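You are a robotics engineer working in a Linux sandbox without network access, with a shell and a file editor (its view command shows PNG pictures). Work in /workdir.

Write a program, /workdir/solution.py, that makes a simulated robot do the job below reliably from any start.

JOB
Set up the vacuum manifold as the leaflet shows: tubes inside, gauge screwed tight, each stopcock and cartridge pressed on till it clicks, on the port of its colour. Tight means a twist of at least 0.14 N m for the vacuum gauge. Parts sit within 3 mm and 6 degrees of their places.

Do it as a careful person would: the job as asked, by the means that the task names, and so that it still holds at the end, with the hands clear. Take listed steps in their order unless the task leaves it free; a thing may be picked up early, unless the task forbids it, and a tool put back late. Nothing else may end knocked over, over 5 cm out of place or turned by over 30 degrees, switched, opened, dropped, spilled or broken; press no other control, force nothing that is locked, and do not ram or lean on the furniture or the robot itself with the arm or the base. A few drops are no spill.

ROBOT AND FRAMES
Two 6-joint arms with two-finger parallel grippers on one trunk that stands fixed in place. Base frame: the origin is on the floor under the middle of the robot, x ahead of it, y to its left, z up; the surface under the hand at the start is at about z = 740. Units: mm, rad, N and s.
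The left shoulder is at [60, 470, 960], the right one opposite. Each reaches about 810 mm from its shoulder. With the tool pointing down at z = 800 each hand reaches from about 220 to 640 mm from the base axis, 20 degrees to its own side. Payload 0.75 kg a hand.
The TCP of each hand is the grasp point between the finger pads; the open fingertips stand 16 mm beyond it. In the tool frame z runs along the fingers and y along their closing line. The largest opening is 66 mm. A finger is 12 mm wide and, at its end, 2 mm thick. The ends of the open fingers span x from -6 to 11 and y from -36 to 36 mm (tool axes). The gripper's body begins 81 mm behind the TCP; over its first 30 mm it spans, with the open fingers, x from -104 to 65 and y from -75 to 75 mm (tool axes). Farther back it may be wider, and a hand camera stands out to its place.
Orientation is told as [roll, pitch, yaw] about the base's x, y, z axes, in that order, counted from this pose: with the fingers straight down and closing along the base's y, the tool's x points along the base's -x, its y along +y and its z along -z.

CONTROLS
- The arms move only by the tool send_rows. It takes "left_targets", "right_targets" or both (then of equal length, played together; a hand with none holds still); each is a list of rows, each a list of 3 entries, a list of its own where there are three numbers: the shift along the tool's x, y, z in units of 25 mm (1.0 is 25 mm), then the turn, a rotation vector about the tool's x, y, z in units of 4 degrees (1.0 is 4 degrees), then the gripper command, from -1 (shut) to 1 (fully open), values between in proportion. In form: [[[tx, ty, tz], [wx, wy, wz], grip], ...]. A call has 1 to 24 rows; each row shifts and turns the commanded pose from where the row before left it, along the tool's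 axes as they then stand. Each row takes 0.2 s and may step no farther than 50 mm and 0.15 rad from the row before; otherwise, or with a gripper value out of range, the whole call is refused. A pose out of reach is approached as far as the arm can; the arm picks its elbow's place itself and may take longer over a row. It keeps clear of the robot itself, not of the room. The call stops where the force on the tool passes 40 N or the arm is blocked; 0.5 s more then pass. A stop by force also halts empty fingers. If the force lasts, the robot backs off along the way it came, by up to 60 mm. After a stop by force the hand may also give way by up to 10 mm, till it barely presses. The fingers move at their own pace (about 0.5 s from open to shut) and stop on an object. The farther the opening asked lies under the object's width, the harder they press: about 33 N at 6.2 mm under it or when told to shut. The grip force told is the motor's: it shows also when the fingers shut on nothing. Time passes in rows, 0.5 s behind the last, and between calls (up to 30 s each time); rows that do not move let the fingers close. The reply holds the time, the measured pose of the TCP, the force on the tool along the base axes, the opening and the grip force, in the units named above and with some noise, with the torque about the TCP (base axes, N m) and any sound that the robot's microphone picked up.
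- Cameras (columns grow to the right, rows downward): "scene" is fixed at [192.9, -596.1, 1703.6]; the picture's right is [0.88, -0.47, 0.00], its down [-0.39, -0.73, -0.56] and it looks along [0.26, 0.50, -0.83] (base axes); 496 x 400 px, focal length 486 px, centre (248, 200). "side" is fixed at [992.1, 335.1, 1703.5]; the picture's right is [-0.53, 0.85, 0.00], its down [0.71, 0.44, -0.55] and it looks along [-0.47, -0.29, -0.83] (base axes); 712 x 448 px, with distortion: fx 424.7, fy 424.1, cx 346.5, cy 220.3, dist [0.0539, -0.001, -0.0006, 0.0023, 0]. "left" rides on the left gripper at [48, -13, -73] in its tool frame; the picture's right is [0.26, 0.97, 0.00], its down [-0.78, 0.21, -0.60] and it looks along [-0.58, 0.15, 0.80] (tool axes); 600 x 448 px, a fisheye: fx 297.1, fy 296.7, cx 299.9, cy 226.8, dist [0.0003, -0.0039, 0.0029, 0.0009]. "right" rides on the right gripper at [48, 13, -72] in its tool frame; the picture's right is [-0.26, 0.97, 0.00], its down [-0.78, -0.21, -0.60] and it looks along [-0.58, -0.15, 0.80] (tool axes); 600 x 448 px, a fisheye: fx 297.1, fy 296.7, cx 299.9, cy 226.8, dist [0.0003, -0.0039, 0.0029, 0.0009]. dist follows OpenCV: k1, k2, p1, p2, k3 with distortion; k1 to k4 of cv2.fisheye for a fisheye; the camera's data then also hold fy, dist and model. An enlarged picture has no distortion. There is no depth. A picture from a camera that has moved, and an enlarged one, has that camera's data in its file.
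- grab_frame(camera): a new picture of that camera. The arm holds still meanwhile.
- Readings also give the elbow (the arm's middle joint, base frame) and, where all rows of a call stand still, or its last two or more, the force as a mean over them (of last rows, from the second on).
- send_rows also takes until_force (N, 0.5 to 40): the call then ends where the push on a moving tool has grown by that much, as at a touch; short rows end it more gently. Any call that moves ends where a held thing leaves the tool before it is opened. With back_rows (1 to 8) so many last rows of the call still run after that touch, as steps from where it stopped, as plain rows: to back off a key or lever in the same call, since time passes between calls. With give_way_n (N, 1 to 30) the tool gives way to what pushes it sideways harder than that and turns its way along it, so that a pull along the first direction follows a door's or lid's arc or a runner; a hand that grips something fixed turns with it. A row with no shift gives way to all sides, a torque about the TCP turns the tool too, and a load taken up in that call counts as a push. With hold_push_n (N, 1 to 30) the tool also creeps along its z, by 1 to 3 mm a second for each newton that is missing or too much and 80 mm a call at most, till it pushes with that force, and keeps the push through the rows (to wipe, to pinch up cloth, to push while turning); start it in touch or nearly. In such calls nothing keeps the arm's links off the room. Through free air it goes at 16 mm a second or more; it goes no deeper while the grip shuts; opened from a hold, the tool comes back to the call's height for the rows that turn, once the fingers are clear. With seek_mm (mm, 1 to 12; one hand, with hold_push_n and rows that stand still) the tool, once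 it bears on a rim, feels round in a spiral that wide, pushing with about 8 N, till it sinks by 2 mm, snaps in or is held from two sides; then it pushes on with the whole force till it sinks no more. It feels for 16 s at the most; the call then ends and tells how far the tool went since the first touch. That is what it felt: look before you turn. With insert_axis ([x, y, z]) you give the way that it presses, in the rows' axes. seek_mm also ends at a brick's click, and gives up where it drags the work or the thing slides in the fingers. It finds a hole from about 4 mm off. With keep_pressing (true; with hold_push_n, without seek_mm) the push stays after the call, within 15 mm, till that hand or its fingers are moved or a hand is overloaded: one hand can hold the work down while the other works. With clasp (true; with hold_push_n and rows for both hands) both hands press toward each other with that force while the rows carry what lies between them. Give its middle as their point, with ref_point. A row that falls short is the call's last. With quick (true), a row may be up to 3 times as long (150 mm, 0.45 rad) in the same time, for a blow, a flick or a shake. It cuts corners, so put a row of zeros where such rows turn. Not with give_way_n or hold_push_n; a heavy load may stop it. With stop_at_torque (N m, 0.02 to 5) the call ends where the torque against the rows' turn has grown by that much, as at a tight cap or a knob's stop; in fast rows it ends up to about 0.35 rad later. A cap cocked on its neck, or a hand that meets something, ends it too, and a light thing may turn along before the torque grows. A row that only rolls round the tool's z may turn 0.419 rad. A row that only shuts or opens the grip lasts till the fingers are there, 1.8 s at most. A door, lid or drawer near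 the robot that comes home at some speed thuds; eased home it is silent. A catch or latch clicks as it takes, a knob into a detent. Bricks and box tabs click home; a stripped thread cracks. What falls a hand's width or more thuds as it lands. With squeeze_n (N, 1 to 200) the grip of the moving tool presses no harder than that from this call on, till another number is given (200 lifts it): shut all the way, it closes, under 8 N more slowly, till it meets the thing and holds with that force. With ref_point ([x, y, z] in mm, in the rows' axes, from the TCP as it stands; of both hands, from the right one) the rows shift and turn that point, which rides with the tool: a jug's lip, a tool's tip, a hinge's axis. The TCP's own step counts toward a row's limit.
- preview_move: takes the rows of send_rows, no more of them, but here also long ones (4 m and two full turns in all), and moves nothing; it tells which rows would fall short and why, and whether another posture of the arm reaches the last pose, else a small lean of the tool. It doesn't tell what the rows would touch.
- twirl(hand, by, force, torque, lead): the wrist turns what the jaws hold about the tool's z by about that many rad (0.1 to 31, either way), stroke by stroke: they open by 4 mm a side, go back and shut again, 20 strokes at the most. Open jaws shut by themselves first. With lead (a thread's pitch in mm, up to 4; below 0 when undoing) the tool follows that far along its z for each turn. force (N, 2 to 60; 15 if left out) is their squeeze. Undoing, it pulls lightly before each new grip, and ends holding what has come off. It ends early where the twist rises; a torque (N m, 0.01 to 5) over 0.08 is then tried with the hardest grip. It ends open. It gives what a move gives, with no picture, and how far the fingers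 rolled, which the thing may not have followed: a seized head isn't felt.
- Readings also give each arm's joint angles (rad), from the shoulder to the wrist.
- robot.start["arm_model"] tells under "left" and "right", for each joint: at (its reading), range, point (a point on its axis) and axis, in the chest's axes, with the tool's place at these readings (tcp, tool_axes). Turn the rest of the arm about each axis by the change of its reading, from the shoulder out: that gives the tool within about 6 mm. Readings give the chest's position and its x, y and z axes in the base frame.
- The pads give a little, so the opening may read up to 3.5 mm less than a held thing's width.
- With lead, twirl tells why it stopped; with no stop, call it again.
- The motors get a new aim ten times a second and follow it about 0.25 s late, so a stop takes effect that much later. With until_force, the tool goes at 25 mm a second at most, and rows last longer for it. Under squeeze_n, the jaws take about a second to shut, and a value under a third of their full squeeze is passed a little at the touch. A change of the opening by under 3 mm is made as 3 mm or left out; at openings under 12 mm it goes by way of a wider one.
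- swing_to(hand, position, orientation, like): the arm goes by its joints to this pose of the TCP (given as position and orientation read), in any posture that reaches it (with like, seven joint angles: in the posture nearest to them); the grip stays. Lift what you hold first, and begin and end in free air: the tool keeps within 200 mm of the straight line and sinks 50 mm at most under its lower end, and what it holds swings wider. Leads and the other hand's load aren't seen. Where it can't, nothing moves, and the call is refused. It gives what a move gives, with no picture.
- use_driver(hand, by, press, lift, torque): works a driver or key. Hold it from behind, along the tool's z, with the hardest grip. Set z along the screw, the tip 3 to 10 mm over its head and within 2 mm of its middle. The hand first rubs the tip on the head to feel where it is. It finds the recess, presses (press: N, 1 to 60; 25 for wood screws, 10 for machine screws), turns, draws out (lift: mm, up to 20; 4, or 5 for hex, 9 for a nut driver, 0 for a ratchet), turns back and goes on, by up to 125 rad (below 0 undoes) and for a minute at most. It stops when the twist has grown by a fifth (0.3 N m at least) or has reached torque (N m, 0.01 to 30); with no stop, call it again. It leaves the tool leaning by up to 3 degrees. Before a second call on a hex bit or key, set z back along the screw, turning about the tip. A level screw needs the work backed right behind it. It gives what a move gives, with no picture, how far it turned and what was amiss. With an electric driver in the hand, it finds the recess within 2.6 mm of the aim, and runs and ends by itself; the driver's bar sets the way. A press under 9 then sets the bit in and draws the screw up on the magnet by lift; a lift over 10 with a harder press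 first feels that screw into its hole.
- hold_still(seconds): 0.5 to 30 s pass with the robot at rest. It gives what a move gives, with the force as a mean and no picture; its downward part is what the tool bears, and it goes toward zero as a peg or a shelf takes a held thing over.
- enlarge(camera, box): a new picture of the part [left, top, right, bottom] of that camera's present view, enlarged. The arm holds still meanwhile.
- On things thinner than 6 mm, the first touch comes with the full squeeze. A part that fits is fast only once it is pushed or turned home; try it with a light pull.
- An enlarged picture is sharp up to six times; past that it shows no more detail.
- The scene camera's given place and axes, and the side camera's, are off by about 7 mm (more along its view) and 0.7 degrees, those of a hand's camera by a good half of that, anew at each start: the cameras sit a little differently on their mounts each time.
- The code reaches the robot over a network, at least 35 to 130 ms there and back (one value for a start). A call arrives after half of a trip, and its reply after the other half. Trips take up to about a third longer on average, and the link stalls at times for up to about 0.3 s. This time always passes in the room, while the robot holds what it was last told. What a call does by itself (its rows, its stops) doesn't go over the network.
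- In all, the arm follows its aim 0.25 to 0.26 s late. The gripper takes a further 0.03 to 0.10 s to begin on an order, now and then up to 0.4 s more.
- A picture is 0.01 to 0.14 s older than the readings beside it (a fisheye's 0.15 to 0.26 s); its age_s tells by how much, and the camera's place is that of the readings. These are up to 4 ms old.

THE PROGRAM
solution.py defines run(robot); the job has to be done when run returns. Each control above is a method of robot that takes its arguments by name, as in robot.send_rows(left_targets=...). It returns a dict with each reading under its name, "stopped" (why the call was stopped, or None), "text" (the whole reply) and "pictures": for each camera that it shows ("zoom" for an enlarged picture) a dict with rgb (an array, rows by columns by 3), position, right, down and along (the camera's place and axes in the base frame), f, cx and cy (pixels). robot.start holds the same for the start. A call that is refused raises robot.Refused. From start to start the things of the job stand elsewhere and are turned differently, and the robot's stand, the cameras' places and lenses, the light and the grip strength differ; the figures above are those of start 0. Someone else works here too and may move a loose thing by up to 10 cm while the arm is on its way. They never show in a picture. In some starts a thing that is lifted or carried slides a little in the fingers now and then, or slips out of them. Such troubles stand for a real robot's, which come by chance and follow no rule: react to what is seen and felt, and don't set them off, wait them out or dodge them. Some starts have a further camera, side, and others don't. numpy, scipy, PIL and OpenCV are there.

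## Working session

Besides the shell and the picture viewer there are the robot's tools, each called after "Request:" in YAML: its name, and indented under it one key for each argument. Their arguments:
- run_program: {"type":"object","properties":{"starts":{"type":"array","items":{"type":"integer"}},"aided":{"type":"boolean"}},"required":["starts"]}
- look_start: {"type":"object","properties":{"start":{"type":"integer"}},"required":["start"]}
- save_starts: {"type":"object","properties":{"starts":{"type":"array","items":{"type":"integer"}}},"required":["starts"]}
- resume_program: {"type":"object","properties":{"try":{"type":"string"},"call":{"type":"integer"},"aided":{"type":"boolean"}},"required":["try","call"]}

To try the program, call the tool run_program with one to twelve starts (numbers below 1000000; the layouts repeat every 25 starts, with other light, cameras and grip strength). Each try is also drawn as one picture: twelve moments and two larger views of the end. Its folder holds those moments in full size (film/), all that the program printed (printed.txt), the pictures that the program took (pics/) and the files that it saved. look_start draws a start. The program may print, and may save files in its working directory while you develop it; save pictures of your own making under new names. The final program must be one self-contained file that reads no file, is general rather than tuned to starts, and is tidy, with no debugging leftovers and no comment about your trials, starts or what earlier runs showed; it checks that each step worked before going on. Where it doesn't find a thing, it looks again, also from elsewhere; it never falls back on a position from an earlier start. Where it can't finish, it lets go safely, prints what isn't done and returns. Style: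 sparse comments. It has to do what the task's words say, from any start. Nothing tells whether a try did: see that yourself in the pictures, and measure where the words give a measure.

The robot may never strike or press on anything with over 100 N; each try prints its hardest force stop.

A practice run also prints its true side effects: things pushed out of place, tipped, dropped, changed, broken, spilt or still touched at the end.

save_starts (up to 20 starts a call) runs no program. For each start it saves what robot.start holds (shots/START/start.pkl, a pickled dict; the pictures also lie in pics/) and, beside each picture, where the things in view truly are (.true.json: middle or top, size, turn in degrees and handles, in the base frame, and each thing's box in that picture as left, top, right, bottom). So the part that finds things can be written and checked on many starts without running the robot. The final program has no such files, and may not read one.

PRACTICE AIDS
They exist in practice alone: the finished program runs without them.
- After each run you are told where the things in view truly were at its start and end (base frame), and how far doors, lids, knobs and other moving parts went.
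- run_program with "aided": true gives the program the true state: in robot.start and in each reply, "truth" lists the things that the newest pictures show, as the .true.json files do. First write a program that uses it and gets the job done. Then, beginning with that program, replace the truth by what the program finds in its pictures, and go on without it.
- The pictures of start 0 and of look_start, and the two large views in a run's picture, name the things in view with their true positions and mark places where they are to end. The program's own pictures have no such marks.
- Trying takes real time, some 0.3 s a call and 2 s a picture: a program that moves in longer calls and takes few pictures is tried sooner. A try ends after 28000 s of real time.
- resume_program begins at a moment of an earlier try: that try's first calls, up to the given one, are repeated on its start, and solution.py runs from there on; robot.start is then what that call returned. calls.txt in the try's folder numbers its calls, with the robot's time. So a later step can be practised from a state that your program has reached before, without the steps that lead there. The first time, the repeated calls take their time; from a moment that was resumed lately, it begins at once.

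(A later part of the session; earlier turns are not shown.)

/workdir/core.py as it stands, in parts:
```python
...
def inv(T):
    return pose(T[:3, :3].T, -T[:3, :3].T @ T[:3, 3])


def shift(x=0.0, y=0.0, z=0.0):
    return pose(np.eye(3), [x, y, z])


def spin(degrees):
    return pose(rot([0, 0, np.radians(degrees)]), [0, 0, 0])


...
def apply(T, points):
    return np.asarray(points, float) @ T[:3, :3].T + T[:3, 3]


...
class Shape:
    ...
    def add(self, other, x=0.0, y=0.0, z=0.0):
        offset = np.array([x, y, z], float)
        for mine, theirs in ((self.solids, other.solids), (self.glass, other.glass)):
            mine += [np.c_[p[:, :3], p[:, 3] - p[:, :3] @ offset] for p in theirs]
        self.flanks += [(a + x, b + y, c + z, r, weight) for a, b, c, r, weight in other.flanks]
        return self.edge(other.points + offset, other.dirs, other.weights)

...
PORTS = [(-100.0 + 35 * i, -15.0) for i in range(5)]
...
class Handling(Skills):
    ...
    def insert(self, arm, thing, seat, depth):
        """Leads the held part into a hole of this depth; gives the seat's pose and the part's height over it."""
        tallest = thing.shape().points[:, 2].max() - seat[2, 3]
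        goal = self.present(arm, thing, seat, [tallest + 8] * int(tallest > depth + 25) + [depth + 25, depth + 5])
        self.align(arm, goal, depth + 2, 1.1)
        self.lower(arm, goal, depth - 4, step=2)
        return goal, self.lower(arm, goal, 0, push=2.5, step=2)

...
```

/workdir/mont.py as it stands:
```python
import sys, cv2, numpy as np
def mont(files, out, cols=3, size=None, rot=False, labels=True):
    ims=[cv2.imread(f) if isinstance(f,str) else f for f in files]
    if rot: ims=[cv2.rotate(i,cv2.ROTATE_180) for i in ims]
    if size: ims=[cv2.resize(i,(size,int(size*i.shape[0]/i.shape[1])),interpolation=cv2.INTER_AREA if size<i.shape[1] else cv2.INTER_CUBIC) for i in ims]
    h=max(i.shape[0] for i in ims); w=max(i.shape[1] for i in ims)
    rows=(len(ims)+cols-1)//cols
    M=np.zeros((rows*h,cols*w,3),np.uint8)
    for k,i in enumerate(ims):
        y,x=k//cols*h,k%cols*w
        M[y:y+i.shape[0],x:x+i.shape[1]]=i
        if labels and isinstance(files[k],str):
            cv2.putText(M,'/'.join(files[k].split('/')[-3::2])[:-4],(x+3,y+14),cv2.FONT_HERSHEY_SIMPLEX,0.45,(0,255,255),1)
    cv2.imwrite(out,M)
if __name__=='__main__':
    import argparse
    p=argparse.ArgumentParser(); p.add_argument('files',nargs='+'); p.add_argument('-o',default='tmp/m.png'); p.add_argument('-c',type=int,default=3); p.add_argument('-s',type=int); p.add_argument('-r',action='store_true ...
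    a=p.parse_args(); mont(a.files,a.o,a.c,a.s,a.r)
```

Request:
run_program:
  starts: [163,164,165,166,167,168,169,171,172,173,174,175]
  aided: false

```text
start 163: the program ran to its end; ended at 1293 s after 599 calls; force stops 0; side effects: none; picture: runs/068_start163/film.png
truly, at the start (base frame, mm): manifold tank middle [481.0, 58.0, 793.0], turned -75.0 degrees; tube carrier middle [466.0, 351.0, 786.0], turned -80.0 degrees; manifold lid middle [635.0, 360.0, 763.0], turned -90.0 degrees; collection tube middle [659.0, -156.0, 787.0], turned -91.0 degrees; collection tube middle [658.0, -196.0, 787.0], turned -91.0 degrees; collection tube middle [657.0, -236.0, 787.0], turned -91.0 degrees; collection tube middle [657.0, -276.0, 787.0], turned -91.0 degrees; collection tube middle [656.0, -316.0, 787.0], turned -91.0 degrees; red stopcock middle [364.0, -304.0, 764.0], turned -89.0 degrees; red cartridge middle [581.0, -280.0, 782.0], turned -86.0 degrees; yellow stopcock middle [365.0, -384.0, 764.0], turned -89.0 degrees; yellow cartridge middle [572.0, -160.0, 782.0], turned -86.0 degrees; green stopcock middle [362.0, -224.0, 764.0], turned -89.0 degrees; green cartridge middle [584.0, -320.0, 782.0], turned -86.0 degrees; blue stopcock middle [363.0, -264.0, 764.0], turned -89.0 degrees; blue cartridge middle [578.0, -240.0, 782.0], turned -86.0 degrees
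truly, at the end (base frame, mm): manifold tank middle [336.0, 22.0, 793.0], turned -74.0 degrees; tube carrier middle [336.0, 23.0, 794.0], turned -75.0 degrees; manifold lid middle [335.0, 21.0, 855.0], turned -75.0 degrees; collection tube middle [332.0, -19.0, 794.0], turned -105.0 degrees; collection tube middle [323.0, 14.0, 794.0], turned -106.0 degrees; collection tube middle [313.0, 48.0, 794.0], turned -3.0 degrees; collection tube middle [304.0, 81.0, 794.0], turned -14.0 degrees; collection tube middle [294.0, 116.0, 794.0], turned -25.0 degrees; red stopcock middle [294.0, 111.0, 887.0], turned -74.0 degrees; red cartridge middle [294.0, 113.0, 933.0], turned -115.0 degrees; yellow stopcock middle [304.0, 78.0, 887.0], turned -76.0 degrees; yellow cartridge middle [303.0, 79.0, 933.0], turned -104.0 degrees; green stopcock middle [313.0, 44.0, 887.0], turned -75.0 degrees; green cartridge middle [313.0, 46.0, 933.0], turned -12.0 degrees; blue stopcock middle [322.0, 10.0, 887.0], turned -74.0 degrees; blue cartridge middle [322.0, 12.0, 933.0], turned -64.0 degrees
The manifold is set up.

start 164: the program ran to its end; ended at 1343 s after 621 calls; force stops 0; side effects: none; picture: runs/068_start164/film.png
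truly, at the start (base frame, mm): manifold tank middle [498.0, 0.0, 793.0], turned -87.0 degrees; tube carrier middle [403.0, 314.0, 786.0], turned -114.0 degrees; manifold lid middle [628.0, 343.0, 763.0], turned -89.0 degrees; collection tube middle [656.0, -163.0, 787.0], turned -97.0 degrees; collection tube middle [652.0, -203.0, 787.0], turned -97.0 degrees; collection tube middle [647.0, -243.0, 787.0], turned -97.0 degrees; collection tube middle [643.0, -283.0, 787.0], turned -97.0 degrees; collection tube middle [638.0, -322.0, 787.0], turned -97.0 degrees; red stopcock middle [356.0, -253.0, 764.0], turned -68.0 degrees; red cartridge middle [558.0, -309.0, 782.0], turned -97.0 degrees; yellow stopcock middle [386.0, -327.0, 764.0], turned -68.0 degrees; yellow cartridge middle [572.0, -190.0, 782.0], turned -97.0 degrees; green stopcock middle [326.0, -179.0, 764.0], turned -68.0 degrees; green cartridge middle [553.0, -349.0, 782.0], turned -97.0 degrees; blue stopcock middle [341.0, -216.0, 764.0], turned -68.0 degrees; blue cartridge middle [563.0, -270.0, 782.0], turned -97.0 degrees
truly, at the end (base frame, mm): manifold tank middle [313.0, 18.0, 793.0], turned -80.0 degrees; tube carrier middle [314.0, 19.0, 794.0], turned -80.0 degrees; manifold lid middle [315.0, 17.0, 855.0], turned -80.0 degrees; collection tube middle [306.0, -23.0, 794.0], turned -1.0 degrees; collection tube middle [300.0, 12.0, 794.0], turned -99.0 degrees; collection tube middle [294.0, 46.0, 794.0], turned -10.0 degrees; collection tube middle [288.0, 80.0, 794.0], turned -9.0 degrees; collection tube middle [282.0, 116.0, 794.0], turned -37.0 degrees; red stopcock middle [283.0, 112.0, 887.0], turned -81.0 degrees; red cartridge middle [283.0, 113.0, 933.0], turned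 -112.0 degrees; yellow stopcock middle [289.0, 77.0, 887.0], turned -82.0 degrees; yellow cartridge middle [289.0, 79.0, 933.0], turned -97.0 degrees; green stopcock middle [295.0, 43.0, 887.0], turned -81.0 degrees; green cartridge middle [295.0, 44.0, 933.0], turned -71.0 degrees; blue stopcock middle [301.0, 8.0, 887.0], turned -80.0 degrees; blue cartridge middle [301.0, 10.0, 933.0], turned -70.0 degrees
The manifold is set up.

start 165: the program ran to its end; ended at 1315 s after 619 calls; force stops 0; side effects: none; picture: runs/068_start165/film.png
truly, at the start (base frame, mm): manifold tank middle [531.0, 49.0, 793.0], turned -108.0 degrees; tube carrier middle [455.0, 362.0, 786.0], turned -69.0 degrees; manifold lid middle [628.0, 361.0, 763.0], turned -93.0 degrees; collection tube middle [694.0, -260.0, 787.0], turned -106.0 degrees; collection tube middle [683.0, -298.0, 787.0], turned -106.0 degrees; collection tube middle [672.0, -337.0, 787.0], turned -106.0 degrees; collection tube middle [661.0, -375.0, 787.0], turned -106.0 degrees; collection tube middle [651.0, -414.0, 787.0], turned -106.0 degrees; red stopcock middle [382.0, -181.0, 764.0], turned -93.0 degrees; red cartridge middle [543.0, -385.0, 782.0], turned -91.0 degrees; yellow stopcock middle [379.0, -261.0, 764.0], turned -93.0 degrees; yellow cartridge middle [545.0, -265.0, 782.0], turned -91.0 degrees; green stopcock middle [386.0, -101.0, 764.0], turned -93.0 degrees; green cartridge middle [543.0, -425.0, 782.0], turned -91.0 degrees; blue stopcock middle [384.0, -141.0, 764.0], turned -93.0 degrees; blue cartridge middle [544.0, -345.0, 782.0], turned -91.0 degrees
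truly, at the end (base frame, mm): manifold tank middle [321.0, 77.0, 793.0], turned -79.0 degrees; tube carrier middle [321.0, 78.0, 794.0], turned -79.0 degrees; manifold lid middle [320.0, 78.0, 855.0], turned -79.0 degrees; collection tube middle [314.0, 35.0, 794.0], turned -5.0 degrees; collection tube middle [307.0, 70.0, 794.0], turned -109.0 degrees; collection tube middle [300.0, 104.0, 794.0], turned -37.0 degrees; collection tube middle [293.0, 138.0, 794.0], turned -39.0 degrees; collection tube middle [287.0, 173.0, 794.0], turned -48.0 degrees; red stopcock middle [288.0, 172.0, 887.0], turned -79.0 degrees; red cartridge middle [287.0, 173.0, 933.0], turned -109.0 degrees; yellow stopcock middle [294.0, 137.0, 887.0], turned -79.0 degrees; yellow cartridge middle [293.0, 140.0, 933.0], turned 0.0 degrees; green stopcock middle [300.0, 103.0, 887.0], turned -80.0 degrees; green cartridge middle [300.0, 104.0, 933.0], turned -70.0 degrees; blue stopcock middle [307.0, 68.0, 887.0], turned -80.0 degrees; blue cartridge middle [307.0, 70.0, 933.0], turned -81.0 degrees
The manifold is set up.

start 166: the program ran to its end; ended at 1338 s after 620 calls; force stops 0; side effects: none; picture: runs/068_start166/film.png
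truly, at the start (base frame, mm): manifold tank middle [499.0, 64.0, 793.0], turned -113.0 degrees; tube carrier middle [445.0, 381.0, 786.0], turned -81.0 degrees; manifold lid middle [622.0, 374.0, 763.0], turned -89.0 degrees; collection tube middle [649.0, -135.0, 787.0], turned -91.0 degrees; collection tube middle [649.0, -175.0, 787.0], turned -91.0 degrees; collection tube middle [648.0, -215.0, 787.0], turned -91.0 degrees; collection tube middle [648.0, -255.0, 787.0], turned -91.0 degrees; collection tube middle [647.0, -295.0, 787.0], turned -91.0 degrees; red stopcock middle [412.0, -272.0, 764.0], turned -99.0 degrees; red cartridge middle [582.0, -385.0, 782.0], turned -90.0 degrees; yellow stopcock middle [400.0, -351.0, 764.0], turned -99.0 degrees; yellow cartridge middle [582.0, -265.0, 782.0], turned -90.0 degrees; green stopcock middle [424.0, -193.0, 764.0], turned -99.0 degrees; green cartridge middle [581.0, -425.0, 782.0], turned -90.0 degrees; blue stopcock middle [418.0, -232.0, 764.0], turned -99.0 degrees; blue cartridge middle [582.0, -345.0, 782.0], turned -90.0 degrees
truly, at the end (base frame, mm): manifold tank middle [301.0, 8.0, 793.0], turned -91.0 degrees; tube carrier middle [301.0, 7.0, 794.0], turned -91.0 degrees; manifold lid middle [302.0, 7.0, 855.0], turned -91.0 degrees; collection tube middle [286.0, -32.0, 794.0], turned -19.0 degrees; collection tube middle [286.0, 2.0, 794.0], turned -121.0 degrees; collection tube middle [287.0, 38.0, 794.0], turned -13.0 degrees; collection tube middle [288.0, 73.0, 794.0], turned -20.0 degrees; collection tube middle [288.0, 108.0, 794.0], turned -11.0 degrees; red stopcock middle [289.0, 105.0, 887.0], turned -91.0 degrees; red cartridge middle [289.0, 107.0, 933.0], turned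 -111.0 degrees; yellow stopcock middle [288.0, 70.0, 887.0], turned -92.0 degrees; yellow cartridge middle [288.0, 72.0, 933.0], turned 8.0 degrees; green stopcock middle [287.0, 35.0, 887.0], turned -91.0 degrees; green cartridge middle [288.0, 36.0, 933.0], turned -8.0 degrees; blue stopcock middle [287.0, 0.0, 887.0], turned -91.0 degrees; blue cartridge middle [287.0, 2.0, 933.0], turned -71.0 degrees
The manifold is set up.

start 167: the program ran to its end; ended at 1364 s after 615 calls; force stops 0; side effects: none; picture: runs/068_start167/film.png
truly, at the start (base frame, mm): manifold tank middle [464.0, 48.0, 793.0], turned -64.0 degrees; tube carrier middle [460.0, 379.0, 786.0], turned -74.0 degrees; manifold lid middle [626.0, 366.0, 763.0], turned -87.0 degrees; collection tube middle [656.0, -113.0, 787.0], turned -89.0 degrees; collection tube middle [657.0, -153.0, 787.0], turned -89.0 degrees; collection tube middle [658.0, -193.0, 787.0], turned -89.0 degrees; collection tube middle [658.0, -232.0, 787.0], turned -89.0 degrees; collection tube middle [659.0, -272.0, 787.0], turned -89.0 degrees; red stopcock middle [351.0, -227.0, 764.0], turned -67.0 degrees; red cartridge middle [579.0, -302.0, 782.0], turned -77.0 degrees; yellow stopcock middle [382.0, -301.0, 764.0], turned -67.0 degrees; yellow cartridge middle [551.0, -185.0, 782.0], turned -77.0 degrees; green stopcock middle [320.0, -153.0, 764.0], turned -67.0 degrees; green cartridge middle [588.0, -341.0, 782.0], turned -77.0 degrees; blue stopcock middle [336.0, -190.0, 764.0], turned -67.0 degrees; blue cartridge middle [570.0, -263.0, 782.0], turned -77.0 degrees
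truly, at the end (base frame, mm): manifold tank middle [354.0, 26.0, 793.0], turned -61.0 degrees; tube carrier middle [354.0, 26.0, 794.0], turned -61.0 degrees; manifold lid middle [354.0, 25.0, 855.0], turned -61.0 degrees; collection tube middle [361.0, -17.0, 794.0], turned 19.0 degrees; collection tube middle [344.0, 15.0, 794.0], turned 9.0 degrees; collection tube middle [327.0, 46.0, 794.0], turned -81.0 degrees; collection tube middle [309.0, 76.0, 794.0], turned -71.0 degrees; collection tube middle [293.0, 107.0, 794.0], turned -1.0 degrees; red stopcock middle [293.0, 104.0, 887.0], turned -61.0 degrees; red cartridge middle [292.0, 105.0, 933.0], turned -111.0 degrees; yellow stopcock middle [310.0, 73.0, 887.0], turned -63.0 degrees; yellow cartridge middle [309.0, 75.0, 933.0], turned 9.0 degrees; green stopcock middle [327.0, 43.0, 887.0], turned -62.0 degrees; green cartridge middle [326.0, 44.0, 933.0], turned -32.0 degrees; blue stopcock middle [344.0, 12.0, 887.0], turned -61.0 degrees; blue cartridge middle [343.0, 14.0, 933.0], turned -50.0 degrees
The manifold is set up.

start 168: the program ran to its end; ended at 1314 s after 633 calls; force stops 0; side effects: none; picture: runs/068_start168/film.png
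truly, at the start (base frame, mm): manifold tank middle [510.0, 26.0, 793.0], turned -84.0 degrees; tube carrier middle [454.0, 321.0, 786.0], turned -70.0 degrees; manifold lid middle [635.0, 360.0, 763.0], turned -90.0 degrees; collection tube middle [662.0, -242.0, 787.0], turned -69.0 degrees; collection tube middle [676.0, -280.0, 787.0], turned -69.0 degrees; collection tube middle [690.0, -317.0, 787.0], turned -69.0 degrees; collection tube middle [704.0, -355.0, 787.0], turned -69.0 degrees; collection tube middle [718.0, -392.0, 787.0], turned -69.0 degrees; red stopcock middle [375.0, -286.0, 764.0], turned -61.0 degrees; red cartridge middle [551.0, -291.0, 782.0], turned -91.0 degrees; yellow stopcock middle [414.0, -356.0, 764.0], turned -61.0 degrees; yellow cartridge middle [554.0, -171.0, 782.0], turned -91.0 degrees; green stopcock middle [337.0, -215.0, 764.0], turned -61.0 degrees; green cartridge middle [550.0, -331.0, 782.0], turned -91.0 degrees; blue stopcock middle [356.0, -251.0, 764.0], turned -61.0 degrees; blue cartridge middle [552.0, -251.0, 782.0], turned -91.0 degrees
truly, at the end (base frame, mm): manifold tank middle [329.0, 13.0, 793.0], turned -85.0 degrees; tube carrier middle [329.0, 14.0, 794.0], turned -85.0 degrees; manifold lid middle [328.0, 14.0, 855.0], turned -85.0 degrees; collection tube middle [318.0, -28.0, 794.0], turned 17.0 degrees; collection tube middle [315.0, 6.0, 794.0], turned -67.0 degrees; collection tube middle [311.0, 42.0, 794.0], turned 26.0 degrees; collection tube middle [308.0, 77.0, 794.0], turned 26.0 degrees; collection tube middle [305.0, 112.0, 794.0], turned 26.0 degrees; red stopcock middle [304.0, 110.0, 887.0], turned -86.0 degrees; red cartridge middle [304.0, 112.0, 933.0], turned -114.0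 degrees; yellow stopcock middle [307.0, 76.0, 887.0], turned -86.0 degrees; yellow cartridge middle [307.0, 77.0, 933.0], turned -104.0 degrees; green stopcock middle [311.0, 41.0, 887.0], turned -85.0 degrees; green cartridge middle [310.0, 43.0, 933.0], turned -46.0 degrees; blue stopcock middle [314.0, 6.0, 887.0], turned -85.0 degrees; blue cartridge middle [314.0, 8.0, 933.0], turned -75.0 degrees
The manifold is set up.

start 169: the program ran to its end; ended at 1282 s after 635 calls; force stops 0; side effects: none; picture: runs/068_start169/film.png
truly, at the start (base frame, mm): manifold tank middle [519.0, 52.0, 793.0], turned -106.0 degrees; tube carrier middle [443.0, 358.0, 786.0], turned -96.0 degrees; manifold lid middle [628.0, 363.0, 763.0], turned -88.0 degrees; collection tube middle [652.0, -153.0, 787.0], turned -96.0 degrees; collection tube middle [648.0, -192.0, 787.0], turned -96.0 degrees; collection tube middle [643.0, -232.0, 787.0], turned -96.0 degrees; collection tube middle [639.0, -272.0, 787.0], turned -96.0 degrees; collection tube middle [635.0, -312.0, 787.0], turned -96.0 degrees; red stopcock middle [464.0, -241.0, 764.0], turned -87.0 degrees; red cartridge middle [543.0, -324.0, 782.0], turned -91.0 degrees; yellow stopcock middle [468.0, -321.0, 764.0], turned -87.0 degrees; yellow cartridge middle [544.0, -204.0, 782.0], turned -91.0 degrees; green stopcock middle [460.0, -161.0, 764.0], turned -87.0 degrees; green cartridge middle [542.0, -364.0, 782.0], turned -91.0 degrees; blue stopcock middle [462.0, -201.0, 764.0], turned -87.0 degrees; blue cartridge middle [543.0, -284.0, 782.0], turned -91.0 degrees
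truly, at the end (base frame, mm): manifold tank middle [313.0, 8.0, 793.0], turned -91.0 degrees; tube carrier middle [314.0, 7.0, 794.0], turned -91.0 degrees; manifold lid middle [312.0, 7.0, 855.0], turned -91.0 degrees; collection tube middle [298.0, -33.0, 794.0], turned -17.0 degrees; collection tube middle [298.0, 2.0, 794.0], turned -120.0 degrees; collection tube middle [299.0, 37.0, 794.0], turned -30.0 degrees; collection tube middle [300.0, 73.0, 794.0], turned -20.0 degrees; collection tube middle [300.0, 108.0, 794.0], turned -41.0 degrees; red stopcock middle [298.0, 105.0, 887.0], turned -92.0 degrees; red cartridge middle [298.0, 107.0, 933.0], turned -111.0 degrees; yellow stopcock middle [298.0, 70.0, 887.0], turned -93.0 degrees; yellow cartridge middle [298.0, 72.0, 933.0], turned -97.0 degrees; green stopcock middle [298.0, 35.0, 887.0], turned -92.0 degrees; green cartridge middle [298.0, 37.0, 933.0], turned 0.0 degrees; blue stopcock middle [297.0, 0.0, 887.0], turned -92.0 degrees; blue cartridge middle [297.0, 2.0, 933.0], turned -81.0 degrees
The manifold is set up.

start 171: the program ran to its end; ended at 1292 s after 603 calls; force stops 0; side effects: none; picture: runs/068_start171/film.png
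truly, at the start (base frame, mm): manifold tank middle [478.0, 69.0, 793.0], turned -75.0 degrees; tube carrier middle [443.0, 374.0, 786.0], turned -88.0 degrees; manifold lid middle [629.0, 363.0, 763.0], turned -88.0 degrees; collection tube middle [693.0, -248.0, 787.0], turned -108.0 degrees; collection tube middle [680.0, -286.0, 787.0], turned -108.0 degrees; collection tube middle [668.0, -324.0, 787.0], turned -108.0 degrees; collection tube middle [655.0, -362.0, 787.0], turned -108.0 degrees; collection tube middle [642.0, -400.0, 787.0], turned -108.0 degrees; red stopcock middle [400.0, -282.0, 764.0], turned -104.0 degrees; red cartridge middle [569.0, -275.0, 782.0], turned -92.0 degrees; yellow stopcock middle [381.0, -360.0, 764.0], turned -104.0 degrees; yellow cartridge middle [574.0, -155.0, 782.0], turned -92.0 degrees; green stopcock middle [418.0, -204.0, 764.0], turned -104.0 degrees; green cartridge middle [568.0, -315.0, 782.0], turned -92.0 degrees; blue stopcock middle [409.0, -243.0, 764.0], turned -104.0 degrees; blue cartridge middle [571.0, -235.0, 782.0], turned -92.0 degrees
truly, at the end (base frame, mm): manifold tank middle [332.0, 20.0, 793.0], turned -76.0 degrees; tube carrier middle [332.0, 20.0, 794.0], turned -76.0 degrees; manifold lid middle [331.0, 18.0, 855.0], turned -76.0 degrees; collection tube middle [328.0, -23.0, 794.0], turned -17.0 degrees; collection tube middle [319.0, 11.0, 794.0], turned -106.0 degrees; collection tube middle [310.0, 44.0, 794.0], turned -94.0 degrees; collection tube middle [301.0, 79.0, 794.0], turned 5.0 degrees; collection tube middle [293.0, 113.0, 794.0], turned -31.0 degrees; red stopcock middle [292.0, 110.0, 887.0], turned -75.0 degrees; red cartridge middle [292.0, 112.0, 933.0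], turned -115.0 degrees; yellow stopcock middle [301.0, 76.0, 887.0], turned -76.0 degrees; yellow cartridge middle [301.0, 78.0, 933.0], turned -104.0 degrees; green stopcock middle [310.0, 42.0, 887.0], turned -76.0 degrees; green cartridge middle [309.0, 44.0, 933.0], turned -14.0 degrees; blue stopcock middle [318.0, 8.0, 887.0], turned -75.0 degrees; blue cartridge middle [318.0, 10.0, 933.0], turned -65.0 degrees
The manifold is set up.

start 172: the program ran to its end; ended at 1330 s after 631 calls; force stops 0; side effects: none; picture: runs/068_start172/film.png
truly, at the start (base frame, mm): manifold tank middle [528.0, 58.0, 793.0], turned -74.0 degrees; tube carrier middle [436.0, 342.0, 786.0], turned -96.0 degrees; manifold lid middle [642.0, 392.0, 763.0], turned -87.0 degrees; collection tube middle [663.0, -259.0, 787.0], turned -92.0 degrees; collection tube middle [662.0, -299.0, 787.0], turned -92.0 degrees; collection tube middle [661.0, -339.0, 787.0], turned -92.0 degrees; collection tube middle [659.0, -379.0, 787.0], turned -92.0 degrees; collection tube middle [658.0, -419.0, 787.0], turned -92.0 degrees; red stopcock middle [410.0, -273.0, 764.0], turned -108.0 degrees; red cartridge middle [568.0, -325.0, 782.0], turned -98.0 degrees; yellow stopcock middle [385.0, -349.0, 764.0], turned -108.0 degrees; yellow cartridge middle [584.0, -206.0, 782.0], turned -98.0 degrees; green stopcock middle [434.0, -197.0, 764.0], turned -108.0 degrees; green cartridge middle [562.0, -365.0, 782.0], turned -98.0 degrees; blue stopcock middle [422.0, -235.0, 764.0], turned -108.0 degrees; blue cartridge middle [573.0, -286.0, 782.0], turned -98.0 degrees
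truly, at the end (base frame, mm): manifold tank middle [333.0, 19.0, 793.0], turned -75.0 degrees; tube carrier middle [334.0, 20.0, 794.0], turned -75.0 degrees; manifold lid middle [335.0, 18.0, 855.0], turned -75.0 degrees; collection tube middle [330.0, -22.0, 794.0], turned 3.0 degrees; collection tube middle [320.0, 11.0, 794.0], turned -106.0 degrees; collection tube middle [312.0, 45.0, 794.0], turned -15.0 degrees; collection tube middle [303.0, 79.0, 794.0], turned 4.0 degrees; collection tube middle [293.0, 112.0, 794.0], turned -28.0 degrees; red stopcock middle [294.0, 109.0, 887.0], turned -75.0 degrees; red cartridge middle [294.0, 111.0, 933.0], turned -115.0 degrees; yellow stopcock middle [304.0, 75.0, 887.0], turned -75.0 degrees; yellow cartridge middle [303.0, 77.0, 933.0], turned -104.0 degrees; green stopcock middle [313.0, 41.0, 887.0], turned -75.0 degrees; green cartridge middle [313.0, 43.0, 933.0], turned -46.0 degrees; blue stopcock middle [322.0, 8.0, 887.0], turned -75.0 degrees; blue cartridge middle [322.0, 9.0, 933.0], turned -75.0 degrees
The manifold is set up.

start 173: the program ran to its end; ended at 1254 s after 589 calls; force stops 0; side effects: none; picture: runs/068_start173/film.png
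truly, at the start (base frame, mm): manifold tank middle [478.0, 72.0, 793.0], turned -69.0 degrees; tube carrier middle [443.0, 359.0, 786.0], turned -94.0 degrees; manifold lid middle [627.0, 375.0, 763.0], turned -92.0 degrees; collection tube middle [662.0, -246.0, 787.0], turned -67.0 degrees; collection tube middle [677.0, -283.0, 787.0], turned -67.0 degrees; collection tube middle [693.0, -320.0, 787.0], turned -67.0 degrees; collection tube middle [708.0, -357.0, 787.0], turned -67.0 degrees; collection tube middle [724.0, -394.0, 787.0], turned -67.0 degrees; red stopcock middle [383.0, -283.0, 764.0], turned -116.0 degrees; red cartridge middle [583.0, -297.0, 782.0], turned -86.0 degrees; yellow stopcock middle [348.0, -355.0, 764.0], turned -116.0 degrees; yellow cartridge middle [573.0, -178.0, 782.0], turned -86.0 degrees; green stopcock middle [418.0, -211.0, 764.0], turned -116.0 degrees; green cartridge middle [586.0, -337.0, 782.0], turned -86.0 degrees; blue stopcock middle [401.0, -247.0, 764.0], turned -116.0 degrees; blue cartridge middle [579.0, -257.0, 782.0], turned -86.0 degrees
truly, at the end (base frame, mm): manifold tank middle [349.0, 20.0, 793.0], turned -65.0 degrees; tube carrier middle [349.0, 20.0, 794.0], turned -65.0 degrees; manifold lid middle [350.0, 20.0, 855.0], turned -65.0 degrees; collection tube middle [353.0, -23.0, 794.0], turned -65.0 degrees; collection tube middle [338.0, 10.0, 794.0], turned -55.0 degrees; collection tube middle [323.0, 41.0, 794.0], turned 49.0 degrees; collection tube middle [308.0, 72.0, 794.0], turned -52.0 degrees; collection tube middle [293.0, 105.0, 794.0], turned 39.0 degrees; red stopcock middle [296.0, 103.0, 887.0], turned -65.0 degrees; red cartridge middle [295.0, 104.0, 933.0], turned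 -121.0 degrees; yellow stopcock middle [311.0, 71.0, 887.0], turned -66.0 degrees; yellow cartridge middle [310.0, 73.0, 933.0], turned -92.0 degrees; green stopcock middle [325.0, 39.0, 887.0], turned -66.0 degrees; green cartridge middle [325.0, 41.0, 933.0], turned -2.0 degrees; blue stopcock middle [340.0, 7.0, 887.0], turned -65.0 degrees; blue cartridge middle [339.0, 9.0, 933.0], turned -65.0 degrees
The manifold is set up.

start 174: the program ran to its end; ended at 1292 s after 614 calls; force stops 0; side effects: none; picture: runs/068_start174/film.png
truly, at the start (base frame, mm): manifold tank middle [509.0, 47.0, 793.0], turned -93.0 degrees; tube carrier middle [428.0, 326.0, 786.0], turned -102.0 degrees; manifold lid middle [622.0, 361.0, 763.0], turned -92.0 degrees; collection tube middle [737.0, -236.0, 787.0], turned -124.0 degrees; collection tube middle [715.0, -269.0, 787.0], turned -124.0 degrees; collection tube middle [693.0, -303.0, 787.0], turned -124.0 degrees; collection tube middle [671.0, -336.0, 787.0], turned -124.0 degrees; collection tube middle [648.0, -369.0, 787.0], turned -124.0 degrees; red stopcock middle [380.0, -207.0, 764.0], turned -66.0 degrees; red cartridge middle [561.0, -336.0, 782.0], turned -93.0 degrees; yellow stopcock middle [413.0, -280.0, 764.0], turned -66.0 degrees; yellow cartridge middle [568.0, -216.0, 782.0], turned -93.0 degrees; green stopcock middle [348.0, -134.0, 764.0], turned -66.0 degrees; green cartridge middle [559.0, -376.0, 782.0], turned -93.0 degrees; blue stopcock middle [364.0, -170.0, 764.0], turned -66.0 degrees; blue cartridge middle [564.0, -296.0, 782.0], turned -93.0 degrees
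truly, at the end (base frame, mm): manifold tank middle [370.0, 29.0, 793.0], turned -61.0 degrees; tube carrier middle [370.0, 29.0, 794.0], turned -61.0 degrees; manifold lid middle [369.0, 28.0, 855.0], turned -61.0 degrees; collection tube middle [376.0, -14.0, 794.0], turned -111.0 degrees; collection tube middle [359.0, 17.0, 794.0], turned -111.0 degrees; collection tube middle [343.0, 48.0, 794.0], turned -90.0 degrees; collection tube middle [326.0, 78.0, 794.0], turned -111.0 degrees; collection tube middle [308.0, 109.0, 794.0], turned -12.0 degrees; red stopcock middle [308.0, 106.0, 887.0], turned -62.0 degrees; red cartridge middle [308.0, 108.0, 933.0], turned -113.0 degrees; yellow stopcock middle [325.0, 76.0, 887.0], turned -63.0 degrees; yellow cartridge middle [325.0, 77.0, 933.0], turned -87.0 degrees; green stopcock middle [342.0, 45.0, 887.0], turned -62.0 degrees; green cartridge middle [342.0, 47.0, 933.0], turned 8.0 degrees; blue stopcock middle [360.0, 15.0, 887.0], turned -61.0 degrees; blue cartridge middle [359.0, 16.0, 933.0], turned -61.0 degrees
The manifold is set up.

start 175: the program ran to its end; ended at 1301 s after 610 calls; force stops 0; side effects: none; picture: runs/068_start175/film.png
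truly, at the start (base frame, mm): manifold tank middle [463.0, 67.0, 793.0], turned -68.0 degrees; tube carrier middle [404.0, 356.0, 786.0], turned -118.0 degrees; manifold lid middle [621.0, 362.0, 763.0], turned -88.0 degrees; collection tube middle [682.0, -258.0, 787.0], turned -104.0 degrees; collection tube middle [672.0, -297.0, 787.0], turned -104.0 degrees; collection tube middle [663.0, -336.0, 787.0], turned -104.0 degrees; collection tube middle [653.0, -375.0, 787.0], turned -104.0 degrees; collection tube middle [643.0, -414.0, 787.0], turned -104.0 degrees; red stopcock middle [357.0, -212.0, 764.0], turned -98.0 degrees; red cartridge middle [558.0, -243.0, 782.0], turned -89.0 degrees; yellow stopcock middle [346.0, -292.0, 764.0], turned -98.0 degrees; yellow cartridge middle [556.0, -123.0, 782.0], turned -89.0 degrees; green stopcock middle [368.0, -133.0, 764.0], turned -98.0 degrees; green cartridge middle [558.0, -283.0, 782.0], turned -89.0 degrees; blue stopcock middle [362.0, -173.0, 764.0], turned -98.0 degrees; blue cartridge middle [557.0, -203.0, 782.0], turned -89.0 degrees
truly, at the end (base frame, mm): manifold tank middle [314.0, 51.0, 793.0], turned -80.0 degrees; tube carrier middle [315.0, 49.0, 794.0], turned -80.0 degrees; manifold lid middle [314.0, 51.0, 855.0], turned -80.0 degrees; collection tube middle [307.0, 7.0, 794.0], turned -111.0 degrees; collection tube middle [302.0, 41.0, 794.0], turned -111.0 degrees; collection tube middle [295.0, 76.0, 794.0], turned -5.0 degrees; collection tube middle [290.0, 110.0, 794.0], turned -31.0 degrees; collection tube middle [284.0, 146.0, 794.0], turned -17.0 degrees; red stopcock middle [283.0, 145.0, 887.0], turned -80.0 degrees; red cartridge middle [283.0, 147.0, 933.0],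 turned -109.0 degrees; yellow stopcock middle [289.0, 111.0, 887.0], turned -81.0 degrees; yellow cartridge middle [289.0, 112.0, 933.0], turned -110.0 degrees; green stopcock middle [295.0, 76.0, 887.0], turned -80.0 degrees; green cartridge middle [295.0, 78.0, 933.0], turned -59.0 degrees; blue stopcock middle [301.0, 42.0, 887.0], turned -80.0 degrees; blue cartridge middle [301.0, 43.0, 933.0], turned -71.0 degrees
The manifold is set up.
```

```bash
cd /workdir && python3 mont.py $(for s in 163 164 165 166 167 168 169 171 172 173 174 175; do ls runs/068_start$s/pics/*zoom.png | tail -1; done) -o tmp/a.png -c 4 -s 460; ls runs/068_start163; cat runs/068_start*/printed.txt | sort | uniq -c; grep -c . runs/068_start163/calls.txt; head -3 runs/068_start163/calls.txt
```

```text
calls.txt
film
film.png
pics
printed.txt
solution.py
     12 The manifold is set up.
599
1 2.3 s swing_to
2 3.5 s swing_to
3 5.4 s send_rows
```

View /workdir/tmp/a.png

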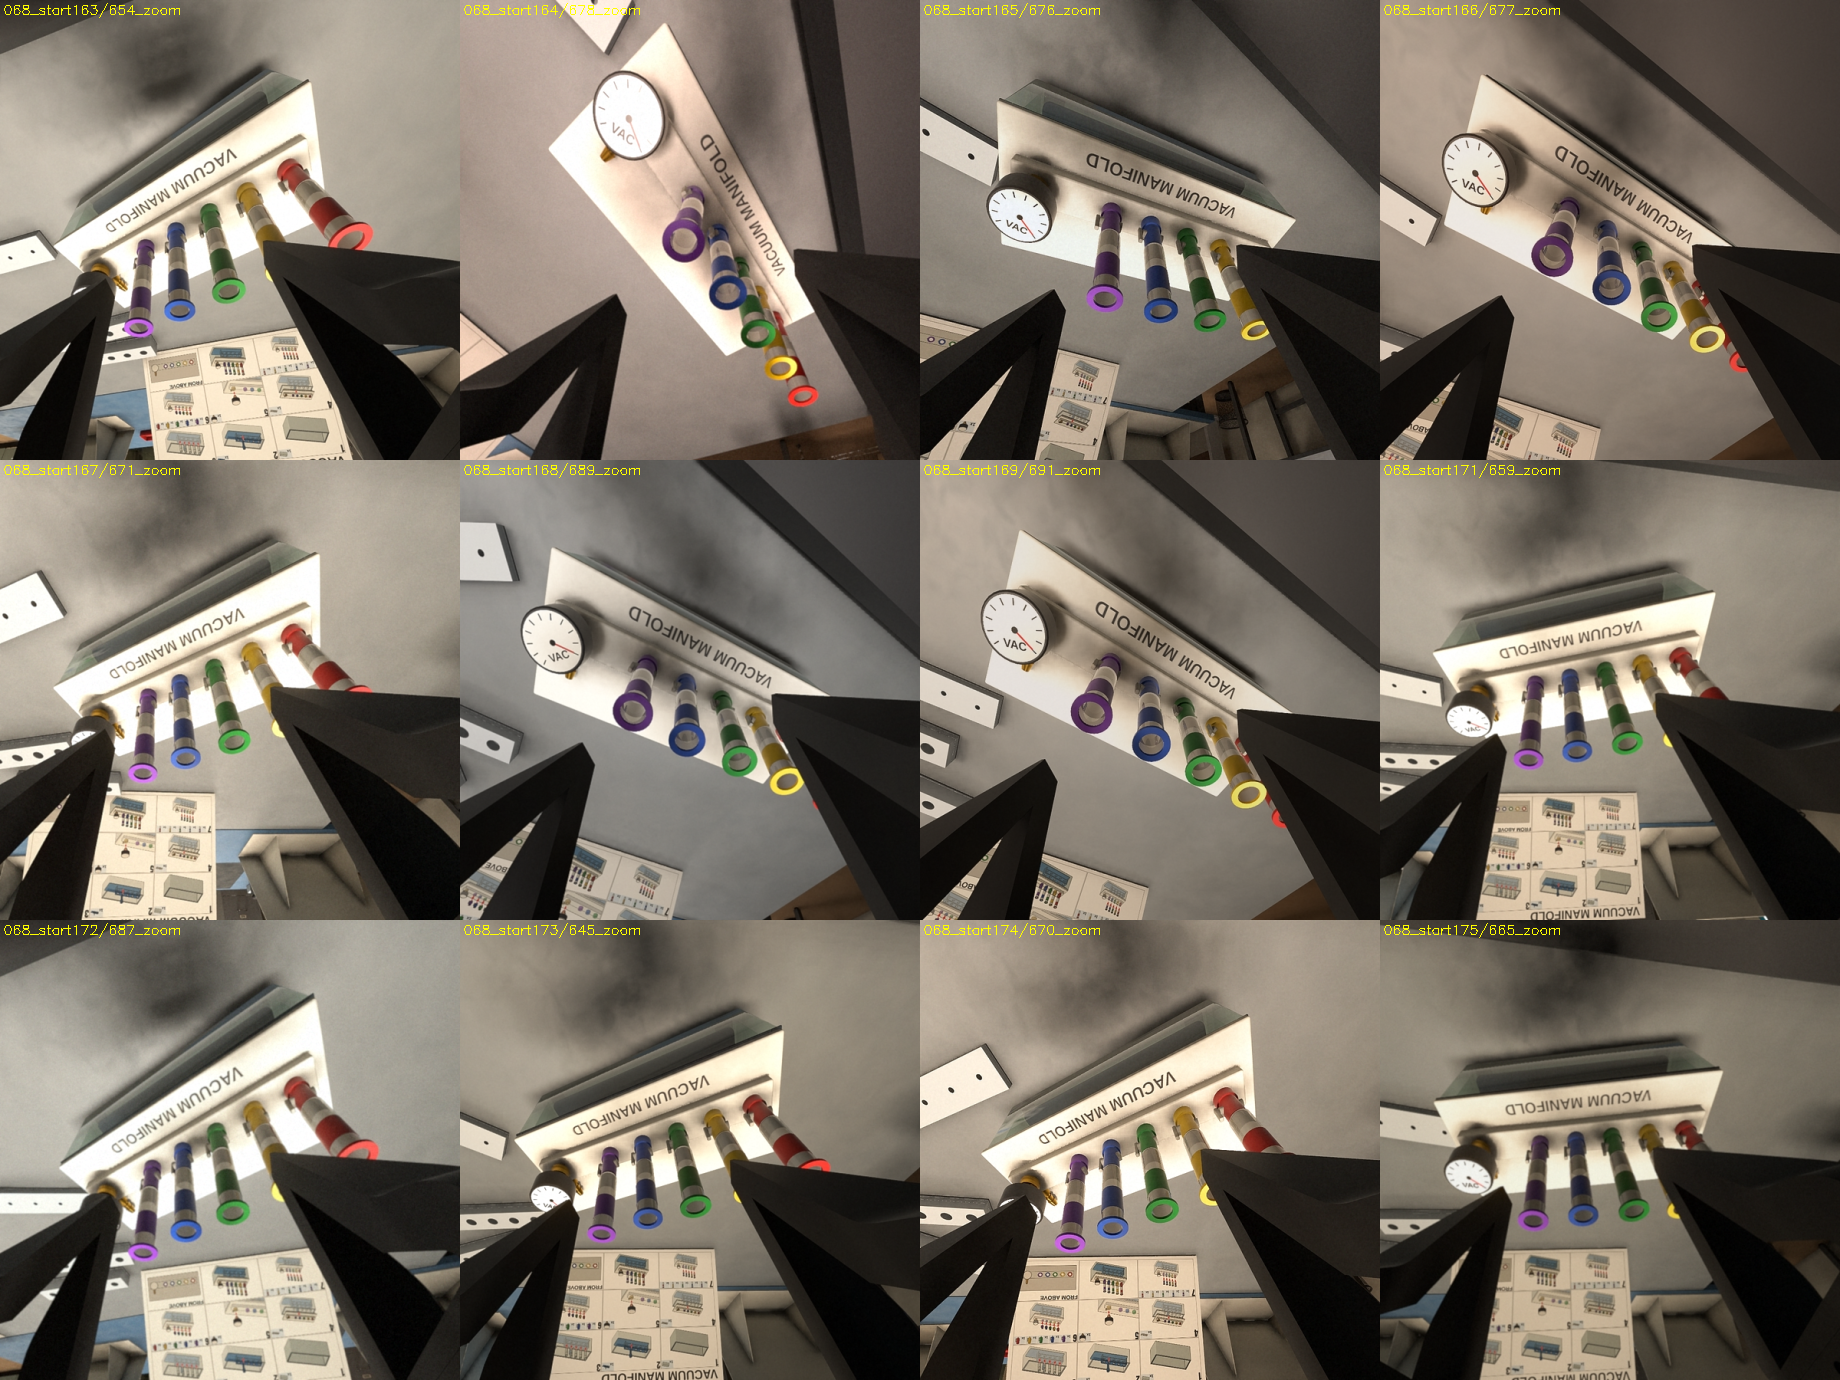

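```bash
cd /workdir && cat > tmp/end068.py <<'EOF'
import sys; sys.path.insert(0,'/workdir')
from core import *
# tank, carrier, lid (x y yaw); tubes x y; (stopcock x y yaw, cartridge x y) red..blue
D={163:"336 22 -74;336 23 -75;335 21 -75;332 -19 323 14 313 48 304 81 294 116;294 111 -74 294 113 304 78 -76 303 79 313 44 -75 313 46 322 10 -74 322 12",
164:"313 18 -80;314 19 -80;315 17 -80;306 -23 300 12 294 46 288 80 282 116;283 112 -81 283 113 289 77 -82 289 79 295 43 -81 295 44 301 8 -80 301 10",
165:"321 77 -79;321 78 -79;320 78 -79;314 35 307 70 300 104 293 138 287 173;288 172 -79 287 173 294 137 -79 293 140 300 103 -80 300 104 307 68 -80 307 70",
166:"301 8 -91;301 7 -91;302 7 -91;286 -32 286 2 287 38 288 73 288 108;289 105 -91 289 107 288 70 -92 288 72 287 35 -91 288 36 287 0 -91 287 2",
167:"354 26 -61;354 26 -61;354 25 -61;361 -17 344 15 327 46 309 76 293 107;293 104 -61 292 105 310 73 -63 309 75 327 43 -62 326 44 344 12 -61 343 14",
168:"329 13 -85;329 14 -85;328 14 -85;318 -28 315 6 311 42 308 77 305 112;304 110 -86 304 112 307 76 -86 307 77 311 41 -85 310 43 314 6 -85 314 8",
169:"313 8 -91;314 7 -91;312 7 -91;298 -33 298 2 299 37 300 73 300 108;298 105 -92 298 107 298 70 -93 298 72 298 35 -92 298 37 297 0 -92 297 2",
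171:"332 20 -76;332 20 -76;331 18 -76;328 -23 319 11 310 44 301 79 293 113;292 110 -75 292 112 301 76 -76 301 78 310 42 -76 309 44 318 8 -75 318 10",
172:"333 19 -75;334 20 -75;335 18 -75;330 -22 320 11 312 45 303 79 293 112;294 109 -75 294 111 304 75 -75 303 77 313 41 -75 313 43 322 8 -75 322 9",
173:"349 20 -65;349 20 -65;350 20 -65;353 -23 338 10 323 41 308 72 293 105;296 103 -65 295 104 311 71 -66 310 73 325 39 -66 325 41 340 7 -65 339 9",
174:"370 29 -61;370 29 -61;369 28 -61;376 -14 359 17 343 48 326 78 308 109;308 106 -62 308 108 325 76 -63 325 77 342 45 -62 342 47 360 15 -61 359 16",
175:"314 51 -80;315 49 -80;314 51 -80;307 7 302 41 295 76 290 110 284 146;283 145 -80 283 147 289 111 -81 289 112 295 76 -80 295 78 301 42 -80 301 43"}
for s,t in D.items():
    k,c,l,tb,p=[np.array(x.split(),float) for x in t.split(';')]
    F=lambda v:inv(shift(v[0],v[1],0)@spin(v[2])); xy=lambda T,q:apply(T,[*q,0])[:2]
    tb=tb.reshape(5,2)[::-1]; p=p.reshape(4,5); n=np.linalg.norm
    print(s,'carrier %.1f lid %.1f'%(n(c[:2]-k[:2]),n(l[:2]-k[:2])),'tubes/carrier %.1f /tank %.1f'%tuple(max(n(xy(F(v),q)-P) for q,P in zip(tb,PORTS)) for v in (c,k)),
      'cocks %.1f yaw %d cartridges %.1f'%(max(n(xy(F(l),q[:2])-np.add(P,(2,0))) for q,P in zip(p,PORTS)),max(abs(p[:,2]-l[2])),max(n(xy(F(l),q[3:])-P) for q,P in zip(p,PORTS))))
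EOF
python3 tmp/end068.py
```

```text
163 carrier 1.0 lid 1.4 tubes/carrier 1.7 /tank 2.0 cocks 1.4 yaw 1 cartridges 1.1
164 carrier 1.4 lid 2.2 tubes/carrier 1.1 /tank 2.4 cocks 1.1 yaw 2 cartridges 0.6
165 carrier 1.0 lid 1.4 tubes/carrier 1.3 /tank 0.9 cocks 1.6 yaw 1 cartridges 1.1
166 carrier 1.0 lid 1.4 tubes/carrier 1.1 /tank 1.3 cocks 0.6 yaw 1 cartridges 1.3
167 carrier 0.0 lid 1.0 tubes/carrier 1.2 /tank 1.2 cocks 0.8 yaw 2 cartridges 0.7
168 carrier 1.0 lid 1.4 tubes/carrier 1.8 /tank 0.9 cocks 0.8 yaw 1 cartridges 0.6
169 carrier 1.4 lid 1.4 tubes/carrier 1.1 /tank 1.4 cocks 0.8 yaw 2 cartridges 0.8
171 carrier 0.0 lid 2.2 tubes/carrier 1.5 /tank 1.5 cocks 0.9 yaw 1 cartridges 0.7
172 carrier 1.4 lid 2.2 tubes/carrier 0.9 /tank 1.9 cocks 1.2 yaw 0 cartridges 0.7
173 carrier 0.0 lid 1.0 tubes/carrier 1.0 /tank 1.0 cocks 1.2 yaw 1 cartridges 1.3
174 carrier 0.0 lid 1.4 tubes/carrier 0.9 /tank 0.9 cocks 0.8 yaw 2 cartridges 0.9
175 carrier 2.2 lid 0.0 tubes/carrier 1.6 /tank 3.2 cocks 0.9 yaw 1 cartridges 1.1
```

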